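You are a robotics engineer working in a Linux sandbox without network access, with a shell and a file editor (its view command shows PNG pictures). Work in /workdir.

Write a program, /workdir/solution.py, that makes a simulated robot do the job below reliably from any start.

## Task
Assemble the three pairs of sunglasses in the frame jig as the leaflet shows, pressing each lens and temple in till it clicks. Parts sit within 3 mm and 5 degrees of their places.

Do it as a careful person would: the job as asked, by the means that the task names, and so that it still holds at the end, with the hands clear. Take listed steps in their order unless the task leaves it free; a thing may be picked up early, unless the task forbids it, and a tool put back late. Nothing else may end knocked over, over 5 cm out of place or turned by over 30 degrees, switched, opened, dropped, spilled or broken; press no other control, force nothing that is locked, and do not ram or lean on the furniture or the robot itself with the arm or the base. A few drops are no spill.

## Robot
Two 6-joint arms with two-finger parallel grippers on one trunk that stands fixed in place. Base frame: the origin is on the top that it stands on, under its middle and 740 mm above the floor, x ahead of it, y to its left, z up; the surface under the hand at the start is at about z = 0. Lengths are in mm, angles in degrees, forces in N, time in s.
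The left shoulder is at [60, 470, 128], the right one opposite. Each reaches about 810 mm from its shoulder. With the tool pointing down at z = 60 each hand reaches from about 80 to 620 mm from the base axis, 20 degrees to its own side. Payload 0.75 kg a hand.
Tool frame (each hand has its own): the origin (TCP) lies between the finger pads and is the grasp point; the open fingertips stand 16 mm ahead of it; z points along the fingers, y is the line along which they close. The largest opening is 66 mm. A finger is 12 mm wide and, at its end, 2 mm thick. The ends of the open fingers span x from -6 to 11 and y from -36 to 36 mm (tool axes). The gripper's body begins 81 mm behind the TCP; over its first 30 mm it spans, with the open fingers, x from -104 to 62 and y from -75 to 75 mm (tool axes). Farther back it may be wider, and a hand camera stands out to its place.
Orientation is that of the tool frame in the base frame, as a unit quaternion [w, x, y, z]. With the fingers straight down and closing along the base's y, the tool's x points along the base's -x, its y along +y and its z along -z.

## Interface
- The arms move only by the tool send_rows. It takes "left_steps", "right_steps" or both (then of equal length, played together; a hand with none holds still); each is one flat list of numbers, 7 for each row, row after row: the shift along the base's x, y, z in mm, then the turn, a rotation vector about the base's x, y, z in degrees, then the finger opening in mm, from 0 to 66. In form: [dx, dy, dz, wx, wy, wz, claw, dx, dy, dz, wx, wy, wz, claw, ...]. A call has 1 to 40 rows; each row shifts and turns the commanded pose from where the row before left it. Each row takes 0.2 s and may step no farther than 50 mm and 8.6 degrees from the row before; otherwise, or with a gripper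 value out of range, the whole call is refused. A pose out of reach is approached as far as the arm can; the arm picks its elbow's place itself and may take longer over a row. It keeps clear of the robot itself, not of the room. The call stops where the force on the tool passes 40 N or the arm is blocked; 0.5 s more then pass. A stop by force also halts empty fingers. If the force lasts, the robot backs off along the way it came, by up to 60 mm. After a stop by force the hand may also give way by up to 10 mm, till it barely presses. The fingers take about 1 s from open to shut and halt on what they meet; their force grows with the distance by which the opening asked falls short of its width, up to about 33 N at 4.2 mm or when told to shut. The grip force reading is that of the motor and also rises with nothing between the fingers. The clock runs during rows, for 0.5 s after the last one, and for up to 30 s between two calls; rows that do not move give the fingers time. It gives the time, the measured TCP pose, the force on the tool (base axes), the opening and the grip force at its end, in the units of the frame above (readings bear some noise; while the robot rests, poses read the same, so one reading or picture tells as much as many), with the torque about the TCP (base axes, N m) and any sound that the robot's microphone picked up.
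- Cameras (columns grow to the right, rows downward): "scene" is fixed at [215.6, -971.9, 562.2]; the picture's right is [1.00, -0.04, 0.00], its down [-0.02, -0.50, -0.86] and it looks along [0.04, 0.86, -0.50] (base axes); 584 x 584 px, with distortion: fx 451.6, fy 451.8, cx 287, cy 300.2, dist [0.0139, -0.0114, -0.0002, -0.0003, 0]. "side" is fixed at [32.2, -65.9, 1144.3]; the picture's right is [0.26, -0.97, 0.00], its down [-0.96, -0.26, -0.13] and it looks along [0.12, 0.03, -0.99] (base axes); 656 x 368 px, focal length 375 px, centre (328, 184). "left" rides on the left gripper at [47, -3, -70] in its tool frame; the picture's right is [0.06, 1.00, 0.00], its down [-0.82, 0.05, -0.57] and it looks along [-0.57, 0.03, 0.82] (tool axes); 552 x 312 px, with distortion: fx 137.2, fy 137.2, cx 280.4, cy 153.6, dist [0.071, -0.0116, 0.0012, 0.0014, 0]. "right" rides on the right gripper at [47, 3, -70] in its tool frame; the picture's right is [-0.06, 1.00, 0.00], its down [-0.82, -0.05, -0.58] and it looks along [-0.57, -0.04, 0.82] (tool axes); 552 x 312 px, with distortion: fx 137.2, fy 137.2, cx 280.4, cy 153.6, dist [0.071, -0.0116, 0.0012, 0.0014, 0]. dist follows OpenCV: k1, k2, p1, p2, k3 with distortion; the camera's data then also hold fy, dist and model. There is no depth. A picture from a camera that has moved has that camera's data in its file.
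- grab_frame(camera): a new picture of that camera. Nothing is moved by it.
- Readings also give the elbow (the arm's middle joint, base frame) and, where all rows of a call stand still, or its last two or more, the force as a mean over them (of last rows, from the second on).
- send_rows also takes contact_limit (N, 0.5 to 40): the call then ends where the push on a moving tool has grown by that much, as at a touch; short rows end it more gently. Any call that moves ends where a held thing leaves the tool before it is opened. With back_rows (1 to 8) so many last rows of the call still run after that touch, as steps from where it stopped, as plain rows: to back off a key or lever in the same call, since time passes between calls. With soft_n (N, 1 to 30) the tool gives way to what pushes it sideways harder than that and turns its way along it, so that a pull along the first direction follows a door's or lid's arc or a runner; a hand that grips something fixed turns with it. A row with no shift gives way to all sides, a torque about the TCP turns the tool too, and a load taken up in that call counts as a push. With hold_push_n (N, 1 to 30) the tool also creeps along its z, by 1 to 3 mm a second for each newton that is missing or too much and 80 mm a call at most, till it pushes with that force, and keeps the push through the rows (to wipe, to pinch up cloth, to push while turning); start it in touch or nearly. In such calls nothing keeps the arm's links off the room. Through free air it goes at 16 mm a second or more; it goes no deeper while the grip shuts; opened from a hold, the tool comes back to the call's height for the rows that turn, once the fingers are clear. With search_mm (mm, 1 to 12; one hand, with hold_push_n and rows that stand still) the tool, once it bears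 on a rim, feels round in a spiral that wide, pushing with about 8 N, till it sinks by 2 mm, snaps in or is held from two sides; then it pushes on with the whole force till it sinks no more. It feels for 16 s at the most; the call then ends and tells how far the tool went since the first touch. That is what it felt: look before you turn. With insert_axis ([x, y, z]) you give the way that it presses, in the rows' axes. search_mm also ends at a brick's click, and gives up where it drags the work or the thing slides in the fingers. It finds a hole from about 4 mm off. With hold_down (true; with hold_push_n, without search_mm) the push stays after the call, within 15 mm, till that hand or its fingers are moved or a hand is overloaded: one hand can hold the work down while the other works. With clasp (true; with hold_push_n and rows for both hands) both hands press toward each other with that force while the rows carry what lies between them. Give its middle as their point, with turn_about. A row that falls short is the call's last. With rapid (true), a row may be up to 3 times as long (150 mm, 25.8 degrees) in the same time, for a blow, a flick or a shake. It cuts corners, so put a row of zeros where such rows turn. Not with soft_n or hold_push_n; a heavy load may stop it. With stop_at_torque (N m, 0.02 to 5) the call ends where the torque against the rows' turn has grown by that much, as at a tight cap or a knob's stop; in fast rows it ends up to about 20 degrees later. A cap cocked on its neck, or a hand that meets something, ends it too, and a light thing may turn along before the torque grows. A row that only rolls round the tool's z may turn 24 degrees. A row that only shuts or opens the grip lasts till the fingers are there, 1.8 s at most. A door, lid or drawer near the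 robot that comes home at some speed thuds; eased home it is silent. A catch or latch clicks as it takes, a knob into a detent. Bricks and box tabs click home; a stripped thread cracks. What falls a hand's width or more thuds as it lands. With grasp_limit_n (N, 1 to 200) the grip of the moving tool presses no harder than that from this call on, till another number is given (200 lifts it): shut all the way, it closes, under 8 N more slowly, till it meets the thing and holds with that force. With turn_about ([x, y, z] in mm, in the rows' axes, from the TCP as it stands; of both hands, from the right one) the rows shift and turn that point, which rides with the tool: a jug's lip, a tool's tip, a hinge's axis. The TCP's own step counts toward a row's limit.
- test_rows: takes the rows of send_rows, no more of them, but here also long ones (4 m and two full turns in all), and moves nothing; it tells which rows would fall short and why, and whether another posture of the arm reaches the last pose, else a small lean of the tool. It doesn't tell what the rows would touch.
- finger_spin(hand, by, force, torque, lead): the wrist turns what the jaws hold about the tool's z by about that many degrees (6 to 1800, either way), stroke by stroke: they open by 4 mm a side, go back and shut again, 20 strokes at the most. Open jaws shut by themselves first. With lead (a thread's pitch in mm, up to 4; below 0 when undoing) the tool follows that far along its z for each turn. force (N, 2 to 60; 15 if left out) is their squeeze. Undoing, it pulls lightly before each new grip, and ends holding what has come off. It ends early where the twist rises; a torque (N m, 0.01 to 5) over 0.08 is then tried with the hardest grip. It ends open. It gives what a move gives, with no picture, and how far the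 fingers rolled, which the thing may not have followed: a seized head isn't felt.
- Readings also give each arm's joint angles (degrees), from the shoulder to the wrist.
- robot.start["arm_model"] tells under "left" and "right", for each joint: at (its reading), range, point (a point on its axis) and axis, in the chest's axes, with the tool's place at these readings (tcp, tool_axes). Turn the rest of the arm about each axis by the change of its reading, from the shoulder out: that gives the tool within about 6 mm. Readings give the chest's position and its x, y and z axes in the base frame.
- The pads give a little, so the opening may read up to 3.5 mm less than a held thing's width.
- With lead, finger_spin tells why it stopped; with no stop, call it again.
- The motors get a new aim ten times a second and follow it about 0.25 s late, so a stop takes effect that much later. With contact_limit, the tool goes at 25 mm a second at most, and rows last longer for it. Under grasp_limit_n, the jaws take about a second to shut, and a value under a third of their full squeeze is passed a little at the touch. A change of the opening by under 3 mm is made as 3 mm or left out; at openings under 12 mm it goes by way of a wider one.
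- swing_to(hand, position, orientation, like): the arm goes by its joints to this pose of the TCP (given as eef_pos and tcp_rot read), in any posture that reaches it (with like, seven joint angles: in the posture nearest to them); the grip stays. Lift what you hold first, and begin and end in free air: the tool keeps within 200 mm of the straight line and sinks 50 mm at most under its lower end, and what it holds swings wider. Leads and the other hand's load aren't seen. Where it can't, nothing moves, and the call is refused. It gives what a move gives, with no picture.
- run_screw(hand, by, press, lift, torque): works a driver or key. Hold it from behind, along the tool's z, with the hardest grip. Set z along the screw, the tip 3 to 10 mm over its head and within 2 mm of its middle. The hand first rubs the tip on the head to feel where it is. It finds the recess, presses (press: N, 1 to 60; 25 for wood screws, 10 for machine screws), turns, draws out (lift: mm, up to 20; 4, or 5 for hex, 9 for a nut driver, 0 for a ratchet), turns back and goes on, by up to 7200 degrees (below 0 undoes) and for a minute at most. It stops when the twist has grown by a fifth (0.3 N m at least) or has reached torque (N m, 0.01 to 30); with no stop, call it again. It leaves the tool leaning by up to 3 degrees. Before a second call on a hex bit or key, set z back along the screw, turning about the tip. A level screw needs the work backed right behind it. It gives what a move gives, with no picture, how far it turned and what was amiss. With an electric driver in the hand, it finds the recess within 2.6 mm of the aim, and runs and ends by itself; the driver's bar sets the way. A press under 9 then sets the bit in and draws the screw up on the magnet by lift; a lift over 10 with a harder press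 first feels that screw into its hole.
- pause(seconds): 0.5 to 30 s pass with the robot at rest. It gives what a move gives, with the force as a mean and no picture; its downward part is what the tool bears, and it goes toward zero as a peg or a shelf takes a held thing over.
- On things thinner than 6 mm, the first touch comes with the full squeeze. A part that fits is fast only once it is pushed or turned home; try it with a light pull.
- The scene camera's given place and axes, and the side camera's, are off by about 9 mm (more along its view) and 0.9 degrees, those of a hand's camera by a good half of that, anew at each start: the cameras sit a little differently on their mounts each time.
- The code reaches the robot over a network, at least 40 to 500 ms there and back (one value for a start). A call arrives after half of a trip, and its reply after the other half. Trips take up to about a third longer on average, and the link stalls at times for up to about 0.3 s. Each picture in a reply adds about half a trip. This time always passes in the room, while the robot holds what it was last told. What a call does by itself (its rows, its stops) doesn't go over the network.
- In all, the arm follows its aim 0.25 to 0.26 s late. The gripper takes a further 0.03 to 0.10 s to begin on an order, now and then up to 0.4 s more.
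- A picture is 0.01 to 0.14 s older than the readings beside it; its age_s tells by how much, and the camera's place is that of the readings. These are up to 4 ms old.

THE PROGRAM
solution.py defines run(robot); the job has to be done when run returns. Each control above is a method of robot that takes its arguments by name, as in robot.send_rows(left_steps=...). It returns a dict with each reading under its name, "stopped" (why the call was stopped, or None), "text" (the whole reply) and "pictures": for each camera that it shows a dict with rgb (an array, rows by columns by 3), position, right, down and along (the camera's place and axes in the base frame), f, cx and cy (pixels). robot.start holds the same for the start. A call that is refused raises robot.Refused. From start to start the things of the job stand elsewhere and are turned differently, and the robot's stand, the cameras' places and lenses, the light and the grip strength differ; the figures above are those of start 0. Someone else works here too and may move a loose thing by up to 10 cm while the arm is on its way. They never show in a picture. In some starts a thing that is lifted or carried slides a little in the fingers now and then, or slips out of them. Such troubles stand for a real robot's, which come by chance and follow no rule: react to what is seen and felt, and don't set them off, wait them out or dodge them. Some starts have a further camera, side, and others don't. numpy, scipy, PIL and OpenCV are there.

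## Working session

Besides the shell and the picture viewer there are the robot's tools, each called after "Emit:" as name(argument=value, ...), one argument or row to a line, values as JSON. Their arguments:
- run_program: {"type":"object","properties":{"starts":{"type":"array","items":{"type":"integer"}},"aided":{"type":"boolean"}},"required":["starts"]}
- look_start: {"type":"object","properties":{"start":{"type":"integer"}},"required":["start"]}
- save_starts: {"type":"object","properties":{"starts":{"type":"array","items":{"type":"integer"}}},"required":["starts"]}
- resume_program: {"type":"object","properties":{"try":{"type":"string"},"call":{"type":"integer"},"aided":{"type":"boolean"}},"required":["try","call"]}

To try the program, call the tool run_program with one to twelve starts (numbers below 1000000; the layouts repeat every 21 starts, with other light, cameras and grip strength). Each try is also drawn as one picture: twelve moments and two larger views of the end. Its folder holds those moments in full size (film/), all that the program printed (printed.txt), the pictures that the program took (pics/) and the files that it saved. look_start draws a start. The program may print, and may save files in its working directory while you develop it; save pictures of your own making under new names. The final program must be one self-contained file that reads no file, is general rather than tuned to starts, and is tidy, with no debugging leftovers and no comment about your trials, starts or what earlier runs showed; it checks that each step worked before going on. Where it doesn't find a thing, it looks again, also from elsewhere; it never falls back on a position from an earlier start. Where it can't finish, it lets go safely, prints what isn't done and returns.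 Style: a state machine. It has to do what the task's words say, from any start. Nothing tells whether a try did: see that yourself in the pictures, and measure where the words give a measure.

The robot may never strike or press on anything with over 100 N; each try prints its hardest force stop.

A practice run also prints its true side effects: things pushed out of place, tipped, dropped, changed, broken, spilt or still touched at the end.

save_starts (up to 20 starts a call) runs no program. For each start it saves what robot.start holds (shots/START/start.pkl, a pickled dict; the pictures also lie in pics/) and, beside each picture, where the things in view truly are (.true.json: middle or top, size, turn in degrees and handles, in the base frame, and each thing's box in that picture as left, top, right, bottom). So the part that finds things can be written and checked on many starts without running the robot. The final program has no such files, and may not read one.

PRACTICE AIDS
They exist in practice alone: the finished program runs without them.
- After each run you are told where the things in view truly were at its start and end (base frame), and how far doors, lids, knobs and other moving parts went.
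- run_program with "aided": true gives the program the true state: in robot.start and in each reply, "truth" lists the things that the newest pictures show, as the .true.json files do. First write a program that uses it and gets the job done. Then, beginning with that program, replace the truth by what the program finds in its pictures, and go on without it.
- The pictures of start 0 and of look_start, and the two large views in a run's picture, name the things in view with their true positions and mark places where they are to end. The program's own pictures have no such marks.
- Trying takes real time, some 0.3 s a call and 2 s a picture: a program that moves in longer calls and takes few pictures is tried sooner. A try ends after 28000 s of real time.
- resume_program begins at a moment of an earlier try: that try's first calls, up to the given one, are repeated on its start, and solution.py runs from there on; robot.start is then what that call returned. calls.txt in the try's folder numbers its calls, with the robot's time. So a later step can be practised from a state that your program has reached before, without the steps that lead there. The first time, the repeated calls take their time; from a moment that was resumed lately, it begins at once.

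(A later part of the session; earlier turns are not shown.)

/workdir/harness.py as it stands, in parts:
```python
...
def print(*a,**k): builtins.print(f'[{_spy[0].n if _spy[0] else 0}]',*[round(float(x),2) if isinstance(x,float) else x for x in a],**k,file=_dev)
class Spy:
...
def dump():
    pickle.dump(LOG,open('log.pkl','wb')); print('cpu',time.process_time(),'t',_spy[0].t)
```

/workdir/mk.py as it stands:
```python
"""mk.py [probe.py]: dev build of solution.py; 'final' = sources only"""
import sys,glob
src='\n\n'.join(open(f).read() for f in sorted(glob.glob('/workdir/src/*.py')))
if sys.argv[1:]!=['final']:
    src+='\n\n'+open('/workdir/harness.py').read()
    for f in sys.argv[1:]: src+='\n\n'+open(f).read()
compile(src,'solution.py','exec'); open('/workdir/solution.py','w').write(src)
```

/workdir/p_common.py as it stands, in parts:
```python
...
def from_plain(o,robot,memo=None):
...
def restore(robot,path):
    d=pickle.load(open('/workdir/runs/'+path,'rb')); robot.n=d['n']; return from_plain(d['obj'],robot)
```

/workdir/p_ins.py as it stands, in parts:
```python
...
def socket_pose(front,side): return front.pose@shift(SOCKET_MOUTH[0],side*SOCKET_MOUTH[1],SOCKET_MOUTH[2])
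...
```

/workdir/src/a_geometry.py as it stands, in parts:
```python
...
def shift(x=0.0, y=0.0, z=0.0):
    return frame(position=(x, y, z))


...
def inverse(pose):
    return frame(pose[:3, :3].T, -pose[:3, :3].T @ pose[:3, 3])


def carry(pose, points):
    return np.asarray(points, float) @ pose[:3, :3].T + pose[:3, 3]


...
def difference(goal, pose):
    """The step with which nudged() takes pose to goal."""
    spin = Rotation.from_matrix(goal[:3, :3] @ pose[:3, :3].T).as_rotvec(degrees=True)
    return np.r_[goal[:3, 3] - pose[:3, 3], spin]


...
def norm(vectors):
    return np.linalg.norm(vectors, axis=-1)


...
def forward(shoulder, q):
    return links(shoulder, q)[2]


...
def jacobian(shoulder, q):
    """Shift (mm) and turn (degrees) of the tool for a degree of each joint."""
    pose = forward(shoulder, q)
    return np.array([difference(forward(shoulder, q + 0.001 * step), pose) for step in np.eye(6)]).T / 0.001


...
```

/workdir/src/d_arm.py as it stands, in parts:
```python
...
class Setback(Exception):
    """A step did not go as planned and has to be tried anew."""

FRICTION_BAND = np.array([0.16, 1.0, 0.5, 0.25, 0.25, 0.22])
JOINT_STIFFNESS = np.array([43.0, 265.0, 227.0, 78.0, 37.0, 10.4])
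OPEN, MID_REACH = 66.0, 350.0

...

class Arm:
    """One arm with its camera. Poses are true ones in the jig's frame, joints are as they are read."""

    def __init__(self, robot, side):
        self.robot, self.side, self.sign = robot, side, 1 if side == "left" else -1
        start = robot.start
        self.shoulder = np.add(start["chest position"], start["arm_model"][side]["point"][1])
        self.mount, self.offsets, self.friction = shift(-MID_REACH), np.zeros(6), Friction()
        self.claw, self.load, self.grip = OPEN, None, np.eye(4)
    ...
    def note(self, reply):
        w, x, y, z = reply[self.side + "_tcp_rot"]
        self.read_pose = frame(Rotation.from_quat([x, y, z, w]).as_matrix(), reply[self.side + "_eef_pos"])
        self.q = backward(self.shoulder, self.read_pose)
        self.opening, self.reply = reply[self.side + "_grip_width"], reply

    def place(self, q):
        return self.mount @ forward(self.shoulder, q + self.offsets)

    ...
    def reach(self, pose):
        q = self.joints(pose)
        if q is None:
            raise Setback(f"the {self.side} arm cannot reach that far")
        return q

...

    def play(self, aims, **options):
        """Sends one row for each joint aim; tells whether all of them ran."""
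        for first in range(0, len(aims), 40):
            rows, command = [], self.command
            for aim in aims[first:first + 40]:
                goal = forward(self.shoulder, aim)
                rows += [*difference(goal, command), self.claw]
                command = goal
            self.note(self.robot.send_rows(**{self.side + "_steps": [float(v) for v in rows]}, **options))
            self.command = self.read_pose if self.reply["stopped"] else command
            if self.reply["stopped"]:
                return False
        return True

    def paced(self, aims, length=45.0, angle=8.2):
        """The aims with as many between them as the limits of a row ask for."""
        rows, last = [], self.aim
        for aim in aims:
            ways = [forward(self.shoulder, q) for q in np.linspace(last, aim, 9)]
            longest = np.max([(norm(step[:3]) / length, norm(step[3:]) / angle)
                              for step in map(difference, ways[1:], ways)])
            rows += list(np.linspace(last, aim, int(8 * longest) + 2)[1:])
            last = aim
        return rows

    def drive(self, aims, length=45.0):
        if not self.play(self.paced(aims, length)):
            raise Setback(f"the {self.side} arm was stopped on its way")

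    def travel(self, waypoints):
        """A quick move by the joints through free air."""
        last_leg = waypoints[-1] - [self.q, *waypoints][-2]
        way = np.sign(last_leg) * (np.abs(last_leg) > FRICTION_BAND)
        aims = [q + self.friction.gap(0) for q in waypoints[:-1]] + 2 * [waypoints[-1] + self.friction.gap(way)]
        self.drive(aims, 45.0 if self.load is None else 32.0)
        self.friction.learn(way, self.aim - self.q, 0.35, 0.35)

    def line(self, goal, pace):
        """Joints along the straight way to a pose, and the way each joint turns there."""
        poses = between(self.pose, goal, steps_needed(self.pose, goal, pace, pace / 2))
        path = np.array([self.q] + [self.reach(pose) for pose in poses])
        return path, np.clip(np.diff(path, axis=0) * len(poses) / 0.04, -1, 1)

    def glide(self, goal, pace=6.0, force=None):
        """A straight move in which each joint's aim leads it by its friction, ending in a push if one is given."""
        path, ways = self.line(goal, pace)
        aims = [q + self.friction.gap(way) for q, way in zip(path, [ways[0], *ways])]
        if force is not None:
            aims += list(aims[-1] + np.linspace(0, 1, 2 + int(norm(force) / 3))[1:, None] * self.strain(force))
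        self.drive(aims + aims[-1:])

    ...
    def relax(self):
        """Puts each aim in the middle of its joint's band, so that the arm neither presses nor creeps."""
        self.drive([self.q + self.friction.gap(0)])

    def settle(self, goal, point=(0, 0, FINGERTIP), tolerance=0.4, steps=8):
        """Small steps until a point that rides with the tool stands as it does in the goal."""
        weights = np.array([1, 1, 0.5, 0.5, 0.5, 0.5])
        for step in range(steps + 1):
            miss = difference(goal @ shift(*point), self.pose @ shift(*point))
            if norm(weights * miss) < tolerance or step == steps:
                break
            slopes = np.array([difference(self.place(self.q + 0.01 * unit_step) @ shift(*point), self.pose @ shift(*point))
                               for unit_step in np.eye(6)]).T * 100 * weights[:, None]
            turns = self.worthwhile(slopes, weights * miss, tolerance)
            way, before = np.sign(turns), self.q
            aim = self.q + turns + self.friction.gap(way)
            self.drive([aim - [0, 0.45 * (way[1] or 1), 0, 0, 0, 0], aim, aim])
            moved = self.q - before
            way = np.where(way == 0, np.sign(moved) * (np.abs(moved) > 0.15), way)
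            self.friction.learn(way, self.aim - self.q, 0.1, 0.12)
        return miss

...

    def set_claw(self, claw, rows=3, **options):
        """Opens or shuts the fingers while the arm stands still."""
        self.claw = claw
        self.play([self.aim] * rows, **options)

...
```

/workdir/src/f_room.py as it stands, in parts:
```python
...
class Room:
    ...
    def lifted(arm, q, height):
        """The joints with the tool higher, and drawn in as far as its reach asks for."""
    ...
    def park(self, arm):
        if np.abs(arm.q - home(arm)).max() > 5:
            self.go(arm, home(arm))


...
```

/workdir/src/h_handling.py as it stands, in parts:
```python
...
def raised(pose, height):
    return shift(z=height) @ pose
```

```bash
cd /workdir; r=$(ls runs | tail -1); cut -c1-240 runs/$r/dev.txt
```

```text
[217] [[ 0.19 -0.9  -0.42  0.04  0.17  0.21]
 [ 0.24  0.81  0.43  0.12  0.12  0.11]]
[217] rows 0
[218] 0.0 [ 0.22 -0.06  0.07  0.75 -0.24 -0.65] [-1.08  0.96  0.75] 362.5
[219] 0.08 [ 0.31 -0.04  0.01  0.07 -0.05 -0.24] [-2.8   1.24  0.4 ] 363.8
[220] 0.16 [ 0.29 -0.04  0.04  0.37  0.07 -0.31] [-2.88  1.34  0.69] 365.0
[221] 0.24 [ 0.46 -0.06  0.14  0.62 -0.1  -0.6 ] [-4.08  1.63  0.27] 366.3
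[222] 0.32 [ 0.58 -0.05  0.09  0.36 -0.21 -0.18] [-4.89  2.05  0.07] 367.5
[223] 0.4 [ 0.57 -0.03  0.04  0.07 -0.16  0.13] [-5.01  2.07 -0.02] 368.8
[224] 0.32 [ 0.59 -0.03 -0.02 -0.02 -0.17  0.25] [-5.01  2.27  0.19] 370.1
[225] 0.16 [ 0.54  0.01 -0.02 -0.16 -0.04  0.12] [-5.11  2.09 -0.2 ] 371.3
[226] 0.0 [ 0.49 -0.01 -0.02 -0.38 -0.14  0.33] [-4.43  1.69 -0.4 ] 372.6
[227] -0.16 [ 0.29 -0.06  0.07 -0.2  -0.13  0.04] [-2.62  0.65 -0.31] 374.1
[228] -0.24 [ 0.17 -0.06  0.02 -0.06 -0.12  0.27] [-1.31  0.51  0.29] 375.4
[229] -0.32 [ 0.07 -0.03 -0.03 -0.85  0.05  0.94] [-1.24 -0.13 -0.47] 376.7
[230] -0.4 [-0.01 -0.06 -0.04 -0.14 -0.07  0.31] [ 0.39 -0.01  0.6 ] 377.9
[230] rows 4
[231] 0.0 [ 0.27 -0.01  0.02 -0.16 -0.2   0.5 ] [-2.02  0.73 -0.41] 379.2
[232] 0.12 [ 0.23  0.01  0.07  0.52  0.23 -0.37] [-2.86  1.14  0.3 ] 380.5
[233] 0.24 [ 0.28 -0.02  0.1   0.65  0.05 -0.54] [-2.77  1.22  0.38] 381.7
[234] 0.36 [ 0.25 -0.01  0.12  0.01  0.4  -0.04] [-3.98  0.8  -0.27] 383.0
[235] 0.48 [ 0.22  0.01  0.05 -0.41  0.49  0.31] [-4.09  0.73 -0.45] 384.2
[236] 0.6 [ 0.21  0.03  0.07  0.5   0.66 -0.23] [-4.04  1.3   0.54] 385.5
[237] 0.48 [ 0.21  0.03  0.08  0.25  0.66 -0.26] [-4.25  1.12  0.14] 386.8
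[238] 0.24 [ 0.26 -0.04  0.21  0.23  0.48 -0.22] [-4.47  0.71 -0.18] 388.0
[239] 0.0 [ 0.26  0.    0.1   0.27  0.28 -0.17] [-3.47  0.97 -0.09] 389.3
[240] -0.24 [ 0.23 -0.01  0.12  0.22  0.14 -0.04] [-2.78  0.65 -0.3 ] 390.5
[241] -0.36 [0.18 0.03 0.03 0.08 0.18 0.09] [-2.29  0.75 -0.19] 391.9
[242] -0.48 [ 0.21 -0.02  0.03 -0.14  0.    0.35] [-2.21  0.65 -0.2 ] 393.2
[243] -0.6 [ 0.16 -0.03  0.17  0.57 -0.22 -0.29] [-0.89  0.17 -0.45] 394.4
[243] rows 1
[244] 0.0 [ 0.12 -0.05  0.09  0.22 -0.17 -0.01] [-0.7   0.19 -0.02] 395.9
[245] 0.3 [ 0.09 -0.01  0.01 -0.45  0.02  0.82] [-1.22  0.05 -0.48] 397.1
[246] 0.6 [ 0.11  0.02  0.11  1.17 -0.04 -0.91] [-0.55  0.75  0.45] 398.4
[247] 0.9 [ 0.08  0.32  0.17 -0.    0.18 -0.15] [-1.88 -0.43 -4.22] 399.6
[248] 1.2 [ 0.16  0.61  0.07 -0.2   0.08  0.39] [-2.29 -0.11 -6.93] 400.9
[249] 1.5 [0.15 0.67 0.15 0.07 0.1  0.07] [-2.28 -0.32 -7.75] 402.4
[250] 1.2 [ 0.16  0.69  0.2  -0.34  0.03  0.53] [-2.6  -0.79 -8.85] 403.6
[251] 0.6 [ 0.14  0.76  0.11  0.31  0.13 -0.35] [-2.16 -0.03 -8.06] 404.9
[252] 0.0 [ 0.15  0.74  0.15  0.35  0.13 -0.39] [-2.26 -0.13 -8.06] 406.1
[253] -0.6 [ 0.14  0.74  0.16  0.14  0.18 -0.17] [-2.47 -0.31 -8.25] 407.4
[254] -0.9 [ 0.16  0.56  0.06 -0.87  0.08  0.88] [-2.62 -0.47 -7.11] 408.7
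[255] -1.2 [ 0.16  0.19  0.13 -0.87  0.17  0.83] [-2.93 -0.48 -3.68] 409.9
[256] -1.5 [ 0.17  0.01  0.05 -0.36  0.05  0.25] [-2.11  0.26 -0.79] 411.2
[256] swing 0
[257] 0.0 [-0.02 -0.04 -0.03  0.62  0.14 -0.54] [0.24 0.57 1.5 ] 412.1
[258] 0.08 [ 0.05 -0.07  0.04 -0.76  0.23  0.73] [-1.73 -0.32 -0.25] 413.0
[259] 0.16 [ 0.26 -0.04  0.01 -0.63  0.06  0.73] [-3.03  0.59 -0.37] 413.8
[260] 0.24 [ 0.35 -0.08  0.04 -0.54  0.04  0.63] [-3.83  0.89 -0.08] 414.7
[261] 0.32 [ 0.44 -0.05 -0.08 -0.99  0.03  1.1 ] [-4.65  1.43 -0.06] 415.6
[261] refused it found no way there; nothing moved
[261] 0.4 [ 0.44 -0.05 -0.08 -0.99  0.03  1.1 ] [-4.65  1.43 -0.06] 415.6
[262] 0.32 [ 0.44 -0.05 -0.02 -0.54  0.08  0.66] [-4.72  1.51  0.03] 416.6
[263] 0.16 [ 0.45 -0.03 -0.04 -0.56  0.07  0.69] [-4.72  1.61  0.03] 417.5
[264] 0.0 [ 0.41 -0.06 -0.02 -0.58 -0.01  0.71] [-4.13  1.3   0.02] 418.3
[265] -0.16 [ 0.09 -0.05 -0.11 -1.06  0.27  0.95] [-2.04  0.3   0.27] 419.1
[266] -0.24 [ 0.07 -0.03 -0.04  0.3   0.18 -0.01] [-0.98  0.81  1.21] 420.0
[267] -0.32 [ 0.   -0.03 -0.07  0.21  0.24  0.05] [-0.48  0.61  1.32] 420.9
[268] -0.4 [-0.13  0.01 -0.09  0.31  0.14 -0.06] [1.22 0.17 1.11] 421.7
[268] swing 4
[269] 0.0 [-0.01  0.02 -0.01 -0.09  0.14  0.15] [-0.4   0.02 -0.09] 422.6
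[270] 0.12 [ 0.09 -0.01 -0.03 -0.32  0.1   0.48] [-1.31  0.35  0.02] 423.5
[271] 0.24 [ 0.21 -0.04  0.05 -0.15  0.01  0.36] [-2.21  0.55 -0.09] 424.3
[272] 0.36 [ 0.25 -0.08  0.07  0.13  0.37  0.05] [-3.68  1.08  0.93] 425.2
[273] 0.48 [ 0.18 -0.03  0.01  0.01  0.61  0.13] [-3.67  1.11  0.96] 426.0
[274] 0.6 [ 0.17 -0.02  0.09  0.49  0.67 -0.34] [-3.74  1.09  0.94] 426.9
[275] 0.48 [ 0.17 -0.02  0.09  0.49  0.67 -0.34] [-3.74  1.09  0.94] 427.8
[276] 0.24 [ 0.17 -0.    0.06  0.45  0.67 -0.31] [-3.64  1.19  0.94] 428.6
[277] 0.0 [ 0.16 -0.01 -0.01 -0.23  0.37  0.69] [-2.89  0.79  0.34] 429.5
[278] -0.24 [ 0.2  -0.04  0.01 -0.2   0.18  0.32] [-2.6   0.77  0.32] 430.4
[279] -0.36 [ 0.19 -0.02 -0.03 -0.24  0.18  0.36] [-2.5   0.87  0.33] 431.2
[280] -0.48 [ 0.2   0.03 -0.02  0.41 -0.37 -0.5 ] [-0.4   0.86 -0.05] 432.1
[281] -0.6 [ 0.18  0.03 -0.01  0.44 -0.36 -0.54] [-0.3   0.76 -0.15] 433.0
[281] swing 1
[282] 0.0 [ 0.15  0.03 -0.08 -0.44 -0.15  0.42] [-1.03  0.53 -0.4 ] 433.8
[283] 0.3 [ 0.19  0.02 -0.01  0.09 -0.21  0.09] [-1.11  0.7  -0.22] 434.7
[284] 0.6 [ 0.15  0.04 -0.06  0.7  -0.14 -0.51] [-0.47  1.16  0.67] 435.6
[284] refused it found no way there; nothing moved
[284] 0.9 [ 0.15  0.04 -0.06  0.7  -0.14 -0.51] [-0.47  1.16  0.67] 435.6
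[284] refused it found no way there; nothing moved
[284] 1.2 [ 0.15  0.04 -0.06  0.7  -0.14 -0.51] [-0.47  1.16  0.67] 435.6
[284] refused it found no way there; nothing moved
[284] 1.5 [ 0.15  0.04 -0.06  0.7  -0.14 -0.51] [-0.47  1.16  0.67] 435.6
[284] refused it found no way there; nothing moved
[284] 1.2 [ 0.15  0.04 -0.06  0.7  -0.14 -0.51] [-0.47  1.16  0.67] 435.6
[285] 0.6 [ 0.21  0.   -0.02 -0.23 -0.21  0.14] [-1.42  0.62 -0.41] 437.0
[286] 0.0 [ 0.15  0.08 -0.05 -0.45 -0.01  0.77] [-1.62  0.45 -1.09] 437.9
[287] -0.6 [ 0.16  0.09 -0.08 -0.5  -0.01  0.82] [-1.62  0.55 -0.99] 438.8
[288] -0.9 [ 0.2   0.02 -0.01  0.05 -0.03  0.13] [-1.8   0.83 -0.11] 439.6
[289] -1.2 [ 0.18  0.03 -0.08 -0.42  0.06  0.54] [-1.91  0.76 -0.18] 440.5
[290] -1.5 [ 0.2   0.02 -0.12 -0.15 -0.09  0.14] [-1.41  1.12  0.4 ] 441.4
[290] cpu 0.65 t 441.4
```

```bash
cd /workdir; cat > p9.py <<'E'
def run(robot):
  robot=Spy(robot)
  try:
    room=restore(robot,'018_start15/snap_216.pkl'); L,R=room.arms
    R.glide(raised(R.pose,20)); R.relax(); R.relax(); q0=R.q; P0=R.pose
    def go(tag,rows):
        R.note(robot.send_rows(right_steps=[float(v) for r in rows for v in (*r,0)])); print(tag,R.q-q0,difference(R.pose,P0),R.reply['right_ft_torque'])
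    Z=np.zeros(6); E=np.eye(6)
    for tag,d,n in (('zero',Z,3),('z.3',E[2]*.3,4),('z.8',E[2]*.8,4),('z2',E[2]*2,6),('z5',E[2]*5,6),('x2',E[0]*2,5),('rz.1',E[5]*.1,4),('rz.5',E[5]*.5,5),('rx.5',E[3]*.5,5)):
        for k in range(n): go(tag,[d,-d,Z,Z])
    for k in range(16): go('ramp z',[-E[2]*.5,Z,Z])
    for k in range(12): go('ramp x',[E[0]*.3,Z,Z])
    for k in range(12): go('ramp rz',[E[5]*.1,Z,Z])
  except Exception: print(traceback.format_exc())
  finally: dump()
E
python mk.py p_common.py p_exp.py p_ins.py p9.py
```

```text
(no output)
```

Emit:
resume_program(
  try="018_start15",
  call=216,
)

```text
start 15: the program ran to its end; ended at 475 s after 85 calls; force stops 0; side effects: sun black left temple is still touched; picture: runs/021_start15/film.png
truly, at the start (base frame, mm): black sunglass front middle [334.0, -17.0, 18.0], turned -97.0 degrees; brown sunglass front middle [332.0, 335.0, 19.0], turned 139.0 degrees; red sunglass front middle [157.0, 144.0, 10.0], turned -150.0 degrees; green left-hand lens middle [430.0, -143.0, 25.0], turned -90.0 degrees; green right-hand lens middle [430.0, -217.0, 25.0], turned -90.0 degrees; orange left-hand lens middle [278.0, -143.0, 25.0], turned -90.0 degrees; orange right-hand lens middle [278.0, -217.0, 25.0], turned -90.0 degrees; grey left-hand lens middle [354.0, -143.0, 25.0], turned -90.0 degrees; grey right-hand lens middle [354.0, -217.0, 25.0], turned -90.0 degrees; black left-hand plug-in temple middle [140.0, -217.0, 4.0], turned -158.0 degrees; black right-hand plug-in temple middle [383.0, -302.0, 38.0], turned 9.0 degrees; brown left-hand plug-in temple middle [531.0, -286.0, 4.0], turned -61.0 degrees; brown right-hand plug-in temple middle [462.0, -460.0, 3.0], turned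 100.0 degrees; red left-hand plug-in temple middle [203.0, -41.0, 4.0], turned -48.0 degrees; red right-hand plug-in temple middle [507.0, -415.0, 3.0], turned 66.0 degrees; lens rest middle [355.0, -180.0, 12.0], turned -90.0 degrees
truly, at the end (base frame, mm): black sunglass front middle [275.0, 20.0, 18.0], turned -90.0 degrees; brown sunglass front middle [355.0, 19.0, 18.0], turned -90.0 degrees; red sunglass front middle [436.0, 19.0, 18.0], turned -90.0 degrees; green left-hand lens middle [430.0, -143.0, 25.0], turned -90.0 degrees; green right-hand lens middle [430.0, -217.0, 25.0], turned -90.0 degrees; orange left-hand lens middle [278.0, -143.0, 25.0], turned -90.0 degrees; orange right-hand lens middle [278.0, -217.0, 25.0], turned -90.0 degrees; grey left-hand lens middle [354.0, -143.0, 25.0], turned -90.0 degrees; grey right-hand lens middle [354.0, -217.0, 25.0], turned -90.0 degrees; black left-hand plug-in temple middle [272.0, 83.0, 107.0], turned -91.0 degrees; black right-hand plug-in temple middle [383.0, -302.0, 38.0], turned 9.0 degrees; brown left-hand plug-in temple middle [531.0, -286.0, 4.0], turned -61.0 degrees; brown right-hand plug-in temple middle [462.0, -460.0, 3.0], turned 100.0 degrees; red left-hand plug-in temple middle [203.0, -41.0, 4.0], turned -48.0 degrees; red right-hand plug-in temple middle [507.0, -415.0, 3.0], turned 66.0 degrees; front rest middle [319.0, 251.0, 9.0], turned -88.0 degrees
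```

```bash
cd /workdir; r=$(ls runs | tail -1); cut -c1-240 runs/$r/dev.txt
```

```text
[220] zero [ 0.01 -0.   -0.01  0.11  0.02 -0.27] [-0.09  0.2   0.3   0.07 -0.15  0.1 ] [-0.09, -0.14, -0.17]
[221] zero [ 0.05 -0.04 -0.    0.1  -0.01 -0.22] [-0.4   0.3   0.5   0.06 -0.15  0.1 ] [-0.09, -0.14, -0.16]
[222] zero [ 0.06 -0.05 -0.03  0.02 -0.02 -0.13] [-0.4   0.4   0.7   0.07 -0.15  0.1 ] [-0.09, -0.11, -0.09]
[223] z.3 [ 0.08 -0.03 -0.07  0.01 -0.04 -0.11] [-0.5   0.6   0.7   0.07 -0.15  0.1 ] [-0.07, -0.12, -0.1]
[224] z.3 [ 0.1  -0.05 -0.06 -0.   -0.05 -0.09] [-0.6   0.6   0.8   0.07 -0.15  0.1 ] [-0.03, -0.06, -0.06]
[225] z.3 [ 0.11 -0.03 -0.06  0.03 -0.06 -0.11] [-0.7   0.7   0.7   0.07 -0.15  0.1 ] [-0.06, -0.03, -0.04]
[226] z.3 [ 0.12 -0.03 -0.03  0.14 -0.01 -0.29] [-0.89  0.7   0.7   0.1  -0.19  0.17] [-0.06, -0.05, -0.03]
[227] z.8 [ 0.12 -0.03 -0.03  0.14 -0.01 -0.29] [-0.89  0.7   0.7   0.1  -0.19  0.17] [-0.03, -0.03, -0.01]
[228] z.8 [ 0.12 -0.02 -0.06 -0.    0.01 -0.23] [-1.    0.72  0.61  0.07 -0.23  0.24] [-0.08, -0.06, -0.03]
[229] z.8 [ 0.13 -0.03 -0.04  0.02  0.   -0.24] [-1.1   0.72  0.6   0.07 -0.23  0.24] [-0.09, -0.05, 0.01]
[230] z.8 [ 0.14 -0.04 -0.03  0.04 -0.01 -0.26] [-1.2   0.72  0.6   0.06 -0.23  0.24] [0.0, 0.01, -0.04]
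[231] z2 [ 0.15 -0.05 -0.02 -0.2  -0.03  0.07] [-1.41  0.53  0.31 -0.04 -0.12  0.21] [-0.05, -0.06, -0.02]
[232] z2 [ 0.19 -0.06  0.07  0.28 -0.11 -0.34] [-1.4   0.6   0.38  0.06 -0.15  0.1 ] [0.01, -0.03, 0.0]
[233] z2 [ 0.16 -0.01 -0.06 -0.21 -0.04  0.09] [-1.41  0.73  0.21 -0.04 -0.12  0.21] [-0.07, -0.04, 0.03]
[234] z2 [ 0.12  0.02 -0.04  0.01  0.15 -0.18] [-1.49  0.74  0.21  0.07 -0.1   0.32] [0.0, -0.06, 0.03]
[235] z2 [ 0.13  0.02 -0.03  0.03  0.14 -0.2 ] [-1.59  0.74  0.21  0.07 -0.1   0.32] [-0.04, -0.03, 0.05]
[236] z2 [ 0.14  0.01 -0.01  0.05  0.13 -0.21] [-1.69  0.74  0.21  0.07 -0.1   0.32] [-0.01, -0.03, 0.07]
[237] z5 [ 0.16  0.02 -0.02  0.05  0.11 -0.2 ] [-1.79  0.84  0.21  0.07 -0.1   0.32] [-0.05, -0.04, 0.07]
[238] z5 [ 0.16  0.   -0.03  0.02  0.11 -0.17] [-1.79  0.84  0.31  0.07 -0.1   0.32] [-0.06, -0.05, -0.04]
[239] z5 [ 0.19 -0.01 -0.03 -0.07 -0.01 -0.1 ] [-1.8   0.83  0.2  -0.   -0.16  0.28] [-0.05, -0.06, -0.02]
[240] z5 [ 0.2  -0.01 -0.05 -0.12 -0.02 -0.05] [-1.81  0.93  0.31 -0.   -0.16  0.28] [-0.04, -0.1, -0.01]
[241] z5 [ 0.16  0.02 -0.1  -0.09  0.11 -0.05] [-1.7   1.04  0.52  0.07 -0.1   0.32] [-0.06, -0.07, 0.01]
[242] z5 [ 0.21 -0.02 -0.07  0.03 -0.07 -0.2 ] [-1.6   1.12  0.7   0.06 -0.23  0.24] [-0.05, -0.1, -0.01]
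[243] x2 [ 0.22 -0.03 -0.03  0.09 -0.07 -0.27] [-1.7   1.02  0.6   0.06 -0.23  0.24] [-0.04, -0.05, -0.02]
[244] x2 [ 0.2  -0.03 -0.05  0.07 -0.06 -0.25] [-1.6   1.02  0.6   0.06 -0.23  0.24] [-0.05, -0.09, 0.01]
[245] x2 [ 0.2  -0.03 -0.02  0.12 -0.05 -0.31] [-1.6   0.92  0.49  0.06 -0.23  0.24] [-0.02, -0.05, -0.01]
[246] x2 [ 0.14  0.01 -0.09 -0.09  0.12 -0.05] [-1.6   0.94  0.52  0.07 -0.1   0.32] [-0.08, -0.06, -0.01]
[247] x2 [ 0.14  0.01 -0.09 -0.09  0.12 -0.05] [-1.6   0.94  0.52  0.07 -0.1   0.32] [-0.06, -0.09, 0.01]
[248] rz.1 [ 0.14  0.01 -0.06 -0.05  0.13 -0.11] [-1.59  0.84  0.42  0.07 -0.1   0.32] [-0.08, -0.05, 0.0]
[249] rz.1 [ 0.13  0.03 -0.04  0.07  0.19 -0.31] [-1.68  0.84  0.32  0.11 -0.14  0.39] [-0.01, 0.01, -0.05]
[250] rz.1 [ 0.13  0.03 -0.07  0.02  0.18 -0.25] [-1.69  0.94  0.42  0.11 -0.14  0.39] [0.04, 0.07, 0.1]
[251] rz.1 [ 0.2  -0.02 -0.04  0.1  -0.06 -0.29] [-1.6   1.02  0.5   0.06 -0.23  0.24] [0.0, -0.03, 0.0]
[252] rz.5 [ 0.13  0.04 -0.14 -0.09  0.18 -0.12] [-1.59  1.14  0.62  0.12 -0.14  0.39] [-0.08, -0.06, 0.01]
[253] rz.5 [ 0.15  0.02 -0.11 -0.11  0.11 -0.03] [-1.6   1.04  0.52  0.07 -0.1   0.32] [-0.06, -0.06, -0.01]
[254] rz.5 [ 0.14  0.02 -0.08 -0.06  0.12 -0.09] [-1.59  0.94  0.42  0.07 -0.1   0.32] [-0.06, -0.04, 0.01]
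[255] rz.5 [ 0.15  0.01 -0.07 -0.04  0.11 -0.1 ] [-1.69  0.94  0.41  0.07 -0.1   0.32] [-0.03, -0.08, 0.02]
[256] rz.5 [ 0.15  0.01 -0.04  0.    0.12 -0.16] [-1.69  0.84  0.31  0.07 -0.1   0.32] [-0.04, -0.04, -0.01]
[257] rx.5 [ 0.15  0.01 -0.05 -0.65  0.36  0.52] [-2.81  0.61 -0.15 -0.08  0.14  0.56] [0.08, 0.14, 0.09]
[258] rx.5 [ 0.16  0.    0.01  0.55  0.09 -0.81] [-1.47  1.    0.69  0.24 -0.28  0.3 ] [0.07, 0.06, 0.0]
[259] rx.5 [ 0.16 -0.01  0.04 -0.06  0.15 -0.07] [-2.19  0.55 -0.09  0.01 -0.03  0.36] [0.1, 0.13, 0.16]
[260] rx.5 [ 0.15  0.05 -0.03  0.24  0.27 -0.42] [-2.07  1.04  0.31  0.18 -0.07  0.43] [0.12, 0.12, 0.11]
[261] rx.5 [ 0.17 -0.04  0.09  0.84  0.15 -0.97] [-1.75  1.    0.98  0.35 -0.18  0.27] [-0.01, 0.02, 0.02]
[262] ramp z [ 0.15 -0.01  0.06  0.76  0.25 -1.05] [-1.85  1.01  0.89  0.35 -0.26  0.41] [-0.01, -0.02, 0.07]
[263] ramp z [ 0.19 -0.05  0.09  0.62  0.06 -0.86] [-1.87  0.9   0.78  0.24 -0.28  0.3 ] [-0.02, 0.02, 0.05]
[264] ramp z [ 0.19 -0.04  0.09  0.65  0.06 -0.9 ] [-1.87  0.9   0.68  0.24 -0.28  0.3 ] [-0.01, -0.01, 0.03]
[265] ramp z [ 0.19 -0.03  0.09  0.68  0.06 -0.93] [-1.87  0.9   0.58  0.24 -0.28  0.3 ] [-0.04, -0.02, 0.1]
[266] ramp z [ 0.17 -0.02  0.19  1.41  0.16 -1.75] [-1.73  0.97  0.86  0.47 -0.4   0.32] [-0.01, -0.06, 0.07]
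[267] ramp z [ 0.19 -0.02  0.12  1.01  0.09 -1.36] [-1.75  0.99  0.67  0.34 -0.4   0.32] [-0.05, -0.03, 0.01]
[268] ramp z [ 0.17 -0.01  0.18  1.52  0.14 -1.78] [-1.52  1.06  0.95  0.51 -0.36  0.25] [-0.01, 0.01, 0.08]
[269] ramp z [ 0.15  0.02  0.13  1.42  0.22 -1.84] [-1.62  1.17  0.86  0.51 -0.45  0.39] [-0.04, -0.08, 0.02]
[270] ramp z [ 0.18  0.01  0.21  2.11  0.11 -2.48] [-1.3   1.33  1.13  0.68 -0.55  0.23] [-0.06, -0.08, 0.02]
[271] ramp z [ 0.2   0.01  0.28  2.48  0.07 -2.87] [-1.28  1.31  1.    0.74 -0.62  0.18] [-0.03, -0.03, 0.03]
[272] ramp z [ 0.15  0.07  0.27  2.4   0.24 -2.77] [-1.38  1.23  0.62  0.75 -0.48  0.26] [-0.05, -0.02, 0.04]
[273] ramp z [ 0.2   0.06  0.29  2.37  0.11 -2.76] [-1.49  1.22  0.41  0.67 -0.55  0.22] [-0.04, -0.01, -0.07]
[274] ramp z [ 0.17  0.1   0.25  2.4   0.19 -2.87] [-1.38  1.32  0.41  0.71 -0.59  0.29] [-0.05, -0.11, -0.08]
[275] ramp z [ 0.17  0.16  0.24  2.83  0.2  -3.5 ] [-1.06  1.6   0.4   0.84 -0.82  0.34] [-0.07, -0.08, -0.11]
[276] ramp z [ 0.17  0.19  0.29  2.98  0.21 -3.67] [-1.15  1.5  -0.01  0.84 -0.82  0.34] [-0.07, -0.06, -0.09]
[277] ramp z [ 0.17  0.16  0.31  2.97  0.21 -3.66] [-1.15  1.4   0.09  0.84 -0.82  0.34] [-0.08, -0.09, -0.05]
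[278] ramp x [ 0.18  0.17  0.33  2.92  0.17 -3.44] [-1.26  1.3  -0.32  0.77 -0.67  0.25] [-0.1, -0.08, -0.04]
[279] ramp x [ 0.22  0.18  0.36  2.89  0.16 -3.49] [-1.66  1.31 -0.62  0.73 -0.71  0.31] [0.01, 0.0, -0.09]
[280] ramp x [ 0.22  0.22  0.34  2.94  0.16 -3.53] [-1.65  1.41 -0.82  0.73 -0.71  0.31] [0.01, -0.04, -0.09]
[281] ramp x [ 0.22  0.23  0.34  2.97  0.16 -3.56] [-1.65  1.41 -0.92  0.73 -0.71  0.31] [0.0, -0.02, -0.1]
[282] ramp x [ 0.22  0.25  0.35  3.02  0.17 -3.63] [-1.65  1.4  -1.13  0.73 -0.71  0.31] [0.01, 0.05, -0.11]
[283] ramp x [ 0.16  0.31  0.21  2.41  0.16 -3.14] [-1.17  1.33 -1.5   0.56 -0.74  0.39] [-0.04, -0.06, -0.17]
[284] ramp x [ 0.15  0.33  0.2   2.41  0.18 -3.15] [-1.07  1.33 -1.6   0.56 -0.74  0.39] [0.0, -0.07, -0.13]
[285] ramp x [ 0.14  0.35  0.19  2.42  0.19 -3.17] [-0.97  1.32 -1.7   0.56 -0.75  0.39] [0.0, -0.03, -0.16]
[286] ramp x [ 0.05  0.38  0.24  2.39  0.23 -3.05] [-0.37  0.72 -2.4   0.49 -0.59  0.29] [-0.05, -0.1, -0.17]
[287] ramp x [ 0.01  0.41  0.2   2.33  0.26 -3.  ] [-0.07  0.72 -2.4   0.49 -0.59  0.29] [-0.07, -0.12, -0.17]
[288] ramp x [ 0.01  0.42  0.16  2.26  0.26 -2.93] [ 0.03  0.82 -2.29  0.49 -0.59  0.29] [-0.07, -0.09, -0.2]
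[289] ramp x [ 0.    0.45  0.12  2.25  0.26 -2.92] [ 0.13  0.92 -2.39  0.49 -0.59  0.29] [-0.07, -0.06, -0.17]
[290] ramp rz [-0.03  0.42  0.14  2.18  0.29 -2.87] [ 0.33  0.72 -2.18  0.5  -0.59  0.29] [-0.04, -0.09, -0.19]
[291] ramp rz [-0.04  0.43  0.13  2.19  0.3  -2.89] [ 0.43  0.72 -2.28  0.5  -0.59  0.29] [-0.06, -0.09, -0.12]
[292] ramp rz [-0.05  0.45  0.09  2.15  0.3  -2.85] [ 0.53  0.82 -2.28  0.5  -0.59  0.29] [-0.08, -0.03, -0.15]
[293] ramp rz [-0.07  0.47  0.06  2.11  0.32 -2.82] [ 0.73  0.82 -2.28  0.5  -0.6   0.29] [0.02, -0.04, -0.16]
[294] ramp rz [-0.08  0.49  0.02  2.08  0.32 -2.78] [ 0.83  0.92 -2.28  0.5  -0.59  0.29] [0.0, -0.06, -0.13]
[295] ramp rz [-0.27  0.57  0.02  1.01  0.89 -1.82] [ 0.11 -0.16 -3.7   0.25 -0.19  0.73] [0.0, 0.06, 0.19]
[296] ramp rz [-0.28  0.59 -0.06  0.88  0.89 -1.68] [ 0.31  0.04 -3.49  0.25 -0.19  0.73] [-0.03, 0.0, 0.09]
[297] ramp rz [-0.29  0.62 -0.11  0.83  0.9  -1.63] [ 0.51  0.14 -3.48  0.25 -0.19  0.73] [0.03, 0.0, 0.13]
[298] ramp rz [-0.31  0.66 -0.19  0.95  0.87 -1.77] [ 1.01  0.42 -3.29  0.32 -0.26  0.69] [0.01, 0.05, 0.18]
[299] ramp rz [-0.34  0.7  -0.15  0.55  1.18 -1.92] [-0.09  0.09 -4.05  0.22 -0.48  1.22] [-0.05, -0.08, -0.26]
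[300] ramp rz [-0.35  0.72 -0.23  0.43  1.19 -1.78] [ 0.11  0.29 -3.85  0.22 -0.48  1.22] [-0.07, -0.07, -0.2]
[301] ramp rz [-0.36  0.73 -0.29  0.32  1.19 -1.67] [ 0.3   0.39 -3.64  0.22 -0.48  1.22] [-0.05, -0.06, -0.16]
[301] cpu 0.62 t 475.0
```

```bash
cd /workdir; cp -r src src_v5
python - <<'E'
s=open('src/d_arm.py').read()
a=s.index('FRICTION_BAND = np.array'); b=s.index('class Arm:')
s=s[:a]+'''FRICTION_BAND = np.array([0.18, 0.9, 0.45, 0.2, 0.2, 0.2])
CREEP = np.array([0.17, 0.03, 0.1, 0.2, 0.2, 0.2])
JOINT_STIFFNESS = np.array([43.0, 265.0, 227.0, 78.0, 37.0, 10.4])
OPEN, MID_REACH = 66.0, 350.0


class Friction:
    """Running estimate of how the joints follow their aims.

    A joint only creeps until its aim lies beyond a lead plus or minus a band. Whenever the tool is
    told to turn, it also takes up a small unknown twist, which stays as long as it is only shifted.
    """

    def __init__(self):
        self.state = np.r_[0, -1.3, -0.4, 0, 0, 0, FRICTION_BAND, 0, 0, 0]
        self.spread = np.diag(np.r_[0.4 * FRICTION_BAND, 0.3 * FRICTION_BAND, 0, 0, 0] ** 2)

    def gap(self, way):
        return self.state[:6] + way * self.state[6:12]

    def disturb(self, drift, twist=0.0):
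        if twist:
            self.state[12:] = self.spread[12:] = self.spread[:, 12:] = 0
        self.spread += np.diag(np.r_[drift * FRICTION_BAND * [0.3, 1, 1, 1, 1, 0.3], 0.3 * drift * FRICTION_BAND, [twist] * 3] ** 2)

    def pull(self, gaps, twisting):
        return gaps + twisting @ self.state[12:] - self.state[:6]

    def response(self, gaps, twisting):
        """How far the joints will move; twisting tells how a twist of the tool changes their aims."""
        pull, band = self.pull(gaps, twisting), self.state[6:12]
        return pull - (1 - CREEP) * np.clip(pull, -band, band)

    def learn(self, gaps, twisting, moved, noise):
        pull, band = self.pull(gaps, twisting), self.state[6:12]
        way = np.where(np.abs(moved) > CREEP * band + 1.5 * noise, np.sign(moved), np.sign(pull) * (np.abs(pull) > band))
        share = np.where(way == 0, CREEP, 1)
        rows = np.c_[-np.diag(share), -np.diag(way * (1 - CREEP)), share[:, None] * twisting]
        gain = self.spread @ rows.T @ np.linalg.inv(rows @ self.spread @ rows.T + np.diag(noise**2))
        self.state += gain @ (moved - share * pull + way * (1 - CREEP) * band)
        self.state[6:12] = np.clip(self.state[6:12], 0.4 * FRICTION_BAND, 2.5 * FRICTION_BAND)
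        self.spread -= gain @ rows @ self.spread


'''+s[b:]
a=s.index('    def drive(self'); b=s.index('    def line(self')
s=s[:a]+'''    def drive(self, aims, length=45.0):
        self.friction.disturb(0.1, 0.25)
        if not self.play(self.paced(aims, length)):
            raise Setback(f"the {self.side} arm was stopped on its way")

    def travel(self, waypoints):
        """A quick move by the joints through free air."""
        before = [self.q, *waypoints][-2]
        way = np.sign(waypoints[-1] - before) * (np.abs(waypoints[-1] - before) > FRICTION_BAND)
        aims = [q + self.friction.gap(0) for q in waypoints[:-1]] + 2 * [waypoints[-1] + self.friction.gap(way)]
        self.drive(aims, 45.0 if self.load is None else 32.0)
        self.friction.disturb(0.35)
        twisting = np.linalg.inv(jacobian(self.shoulder, self.q))[:, 3:]
        self.friction.learn(self.aim - before, twisting, self.q - before, 0.35 * FRICTION_BAND + 0.1)

'''+s[b:]
a=s.index('    def settle(self'); b=s.index('    def set_claw(self')
s=s[:a]+'''    def inch(self, point, miss, weights=(1, 1, 1), free=True):
        """One small shift of the command, chosen so that a point on the tool makes up for a miss."""
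        aiming = np.linalg.inv(jacobian(self.shoulder, self.aim))
        slopes = np.array([carry(self.place(self.q + 0.01 * step), point) for step in np.eye(6)]).T
        slopes = 100 * (slopes - carry(self.pose, point)[:, None])
        before, gaps, random = self.q, self.aim - self.q, np.random.default_rng(0)
        best = np.zeros(3)
        for spread in (7, 2.5, 0.8, 0.25):
            shifts = np.r_[[best], best + random.normal(0, spread, (1500, 3))]
            moves = self.friction.response(gaps + shifts @ aiming[:, :3].T, aiming[:, 3:])
            cost = norm((moves @ slopes.T - miss) * weights) + 0.06 * norm(shifts) + 0.25 * norm(moves * norm(slopes.T))
            best = shifts[np.where((norm(shifts) > 1.1) | (norm(shifts) == 0), cost, np.inf).argmin()]
        print('      expect',self.friction.response(gaps + aiming[:, :3] @ best, aiming[:, 3:]),best)  # dev
        if not self.send([shift(*best) @ self.command] * 2):
            raise Setback(f"the {self.side} arm was stopped on its way")
        print('      moved ',self.q-before)  # dev
        if free:
            self.friction.disturb(0.04)
            self.friction.learn(self.aim - before, aiming[:, 3:], self.q - before, READING_NOISE)

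    def settle(self, point, goal, tolerance=0.4, steps=8, weights=(1, 1, 0.5)):
        """Small steps until a point on the tool is at its goal; gives the remaining miss."""
        for _ in range(steps):
            miss = goal - carry(self.pose, point)
            if norm(miss * weights) < tolerance:
                break
            self.inch(point, miss, weights)
        return goal - carry(self.pose, point)

'''+s[b:]
a=s.index('    def play(self'); b=s.index('    def paced(self')
s=s[:a]+'''    def send(self, commands, **options):
        """Sends one row for each commanded pose; tells whether all of them ran."""
        for first in range(0, len(commands), 40):
            poses = [self.command, *commands[first:first + 40]]
            rows = [float(v) for a, b in zip(poses, poses[1:]) for v in (*difference(b, a), self.claw)]
            self.note(self.robot.send_rows(**{self.side + "_steps": rows}, **options))
            self.command = self.read_pose if self.reply["stopped"] else poses[-1]
            if self.reply["stopped"]:
                return False
        return True

    def play(self, aims, **options):
        return self.send([forward(self.shoulder, aim) for aim in aims], **options)

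'''+s[b:]
s=s.replace('OPEN, MID_REACH =','READING_NOISE = np.array([0.03, 0.04, 0.05, 0.15, 0.08, 0.15])\nOPEN, MID_REACH =')
s=s.replace("self.play([self.aim] * rows, **options)","self.send([self.command] * rows, **options)")
open('src/d_arm.py','w').write(s)
s=open('p_common.py').read()
s=s.replace("return from_plain(d['obj'],robot)","""room=from_plain(d['obj'],robot)
    for a in room.arms:
        if a.friction.state.ndim==2: a.friction=Friction()
    return room""")
open('p_common.py','w').write(s)
E
cat > p9.py <<'E'
def run(robot):
  robot=Spy(robot)
  try:
    room=restore(robot,'018_start15/snap_216.pkl'); F={p.colour:p for p in room.parts[:3]}; L,R=room.arms; part=R.load; tip=inverse(R.grip)[:3,3]
    L.travel([room.lifted(L,L.q,100)]); room.park(L)
    for colour,side in (('black',1),('red',1),('brown',-1),('black',-1)):
        S=socket_pose(F[colour],side); R.glide(raised(R.pose,25)); R.travel([R.reach(raised(S@R.grip,45))]); R.glide(raised(S@R.grip,22)); print(colour,side,R.friction.state)
        for z in (20,19,18,17,16,15,14,13,12,11,10,9):
            miss=S[:3,3]+[0,0,z]-carry(R.pose,tip); R.inch(tip,miss,(1,1,.4)); print(z,'err',carry(R.pose,tip)-S[:3,3]-[0,0,z])
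        print(R.friction.state)
  except Exception: print(traceback.format_exc())
  finally: dump()
E
python mk.py p_common.py p_exp.py p_ins.py p9.py
```

```text
(no output)
```

Emit:
resume_program(
  try="018_start15",
  call=216,
)

```text
start 15: the program ran to its end; ended at 361 s after 1 calls; force stops 0; side effects: sun black left temple is still touched; picture: runs/022_start15/film.png
truly, at the start (base frame, mm): black sunglass front middle [334.0, -17.0, 18.0], turned -97.0 degrees; brown sunglass front middle [332.0, 335.0, 19.0], turned 139.0 degrees; red sunglass front middle [157.0, 144.0, 10.0], turned -150.0 degrees; green left-hand lens middle [430.0, -143.0, 25.0], turned -90.0 degrees; green right-hand lens middle [430.0, -217.0, 25.0], turned -90.0 degrees; orange left-hand lens middle [278.0, -143.0, 25.0], turned -90.0 degrees; orange right-hand lens middle [278.0, -217.0, 25.0], turned -90.0 degrees; grey left-hand lens middle [354.0, -143.0, 25.0], turned -90.0 degrees; grey right-hand lens middle [354.0, -217.0, 25.0], turned -90.0 degrees; black left-hand plug-in temple middle [140.0, -217.0, 4.0], turned -158.0 degrees; black right-hand plug-in temple middle [383.0, -302.0, 38.0], turned 9.0 degrees; brown left-hand plug-in temple middle [531.0, -286.0, 4.0], turned -61.0 degrees; brown right-hand plug-in temple middle [462.0, -460.0, 3.0], turned 100.0 degrees; red left-hand plug-in temple middle [203.0, -41.0, 4.0], turned -48.0 degrees; red right-hand plug-in temple middle [507.0, -415.0, 3.0], turned 66.0 degrees; lens rest middle [355.0, -180.0, 12.0], turned -90.0 degrees
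truly, at the end (base frame, mm): black sunglass front middle [275.0, 21.0, 18.0], turned -90.0 degrees; brown sunglass front middle [355.0, 19.0, 18.0], turned -90.0 degrees; red sunglass front middle [436.0, 19.0, 18.0], turned -90.0 degrees; green left-hand lens middle [430.0, -143.0, 25.0], turned -90.0 degrees; green right-hand lens middle [430.0, -217.0, 25.0], turned -90.0 degrees; orange left-hand lens middle [278.0, -143.0, 25.0], turned -90.0 degrees; orange right-hand lens middle [278.0, -217.0, 25.0], turned -90.0 degrees; grey left-hand lens middle [354.0, -143.0, 25.0], turned -90.0 degrees; grey right-hand lens middle [354.0, -217.0, 25.0], turned -90.0 degrees; black left-hand plug-in temple middle [272.0, 84.0, 100.0], turned -92.0 degrees; black right-hand plug-in temple middle [383.0, -302.0, 38.0], turned 9.0 degrees; brown left-hand plug-in temple middle [531.0, -286.0, 4.0], turned -61.0 degrees; brown right-hand plug-in temple middle [462.0, -460.0, 3.0], turned 100.0 degrees; red left-hand plug-in temple middle [203.0, -41.0, 4.0], turned -48.0 degrees; red right-hand plug-in temple middle [507.0, -415.0, 3.0], turned 66.0 degrees; front rest middle [319.0, 251.0, 9.0], turned -88.0 degrees
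```

```bash
cd /workdir; r=$(ls runs | tail -1); cut -c1-140 runs/$r/dev.txt | head -80; grep err runs/$r/dev.txt | tail -24
```

```text
[217] Traceback (most recent call last):
  File "solution.py", line 1424, in run
    L.travel([room.lifted(L,L.q,100)]); room.park(L)
                                        ~~~~~~~~~^^^
  File "solution.py", line 1010, in park
    self.go(arm, home(arm))
    ~~~~~~~^^^^^^^^^^^^^^^^
  File "solution.py", line 1006, in go
    arm.travel(self.route(arm, arm.reach(goal) if goal.ndim == 2 else goal, skip))
               ~~~~~~~~~~^^^^^^^^^^^^^^^^^^^^^^^^^^^^^^^^^^^^^^^^^^^^^^^^^^^^^^^^
  File "solution.py", line 1003, in route
    raise Setback(f"the {arm.side} arm finds no free way")
<run_path>.Setback: the left arm finds no free way

[217] cpu 1.85 t 360.6
```

```bash
cd /workdir; sed -i 's/L.travel(\[room.lifted(L,L.q,100)\]); room.park(L)/L.travel([L.reach(shift(-40,60,60)@L.pose),home(L)])/' p9.py; python mk.py p_common.py p_exp.py p_ins.py p9.py
```

```text
(no output)
```

Emit:
resume_program(
  try="018_start15",
  call=216,
)

```text
start 15: the program ran to its end; ended at 437 s after 61 calls; force stops 0; side effects: sun black left temple is still touched; picture: runs/023_start15/film.png
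truly, at the start (base frame, mm): black sunglass front middle [334.0, -17.0, 18.0], turned -97.0 degrees; brown sunglass front middle [332.0, 335.0, 19.0], turned 139.0 degrees; red sunglass front middle [157.0, 144.0, 10.0], turned -150.0 degrees; green left-hand lens middle [430.0, -143.0, 25.0], turned -90.0 degrees; green right-hand lens middle [430.0, -217.0, 25.0], turned -90.0 degrees; orange left-hand lens middle [278.0, -143.0, 25.0], turned -90.0 degrees; orange right-hand lens middle [278.0, -217.0, 25.0], turned -90.0 degrees; grey left-hand lens middle [354.0, -143.0, 25.0], turned -90.0 degrees; grey right-hand lens middle [354.0, -217.0, 25.0], turned -90.0 degrees; black left-hand plug-in temple middle [140.0, -217.0, 4.0], turned -158.0 degrees; black right-hand plug-in temple middle [383.0, -302.0, 38.0], turned 9.0 degrees; brown left-hand plug-in temple middle [531.0, -286.0, 4.0], turned -61.0 degrees; brown right-hand plug-in temple middle [462.0, -460.0, 3.0], turned 100.0 degrees; red left-hand plug-in temple middle [203.0, -41.0, 4.0], turned -48.0 degrees; red right-hand plug-in temple middle [507.0, -415.0, 3.0], turned 66.0 degrees; lens rest middle [355.0, -180.0, 12.0], turned -90.0 degrees
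truly, at the end (base frame, mm): black sunglass front middle [275.0, 21.0, 18.0], turned -90.0 degrees; brown sunglass front middle [355.0, 19.0, 18.0], turned -90.0 degrees; red sunglass front middle [436.0, 19.0, 18.0], turned -90.0 degrees; green left-hand lens middle [430.0, -143.0, 25.0], turned -90.0 degrees; green right-hand lens middle [430.0, -217.0, 25.0], turned -90.0 degrees; orange left-hand lens middle [278.0, -143.0, 25.0], turned -90.0 degrees; orange right-hand lens middle [278.0, -217.0, 25.0], turned -90.0 degrees; grey left-hand lens middle [354.0, -143.0, 25.0], turned -90.0 degrees; grey right-hand lens middle [354.0, -217.0, 25.0], turned -90.0 degrees; black left-hand plug-in temple middle [271.0, -51.0, 111.0], turned -91.0 degrees; black right-hand plug-in temple middle [383.0, -302.0, 38.0], turned 9.0 degrees; brown left-hand plug-in temple middle [531.0, -286.0, 4.0], turned -61.0 degrees; brown right-hand plug-in temple middle [462.0, -460.0, 3.0], turned 100.0 degrees; red left-hand plug-in temple middle [203.0, -41.0, 4.0], turned -48.0 degrees; red right-hand plug-in temple middle [507.0, -415.0, 3.0], turned 66.0 degrees; lens rest middle [355.0, -180.0, 12.0], turned -90.0 degrees
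```

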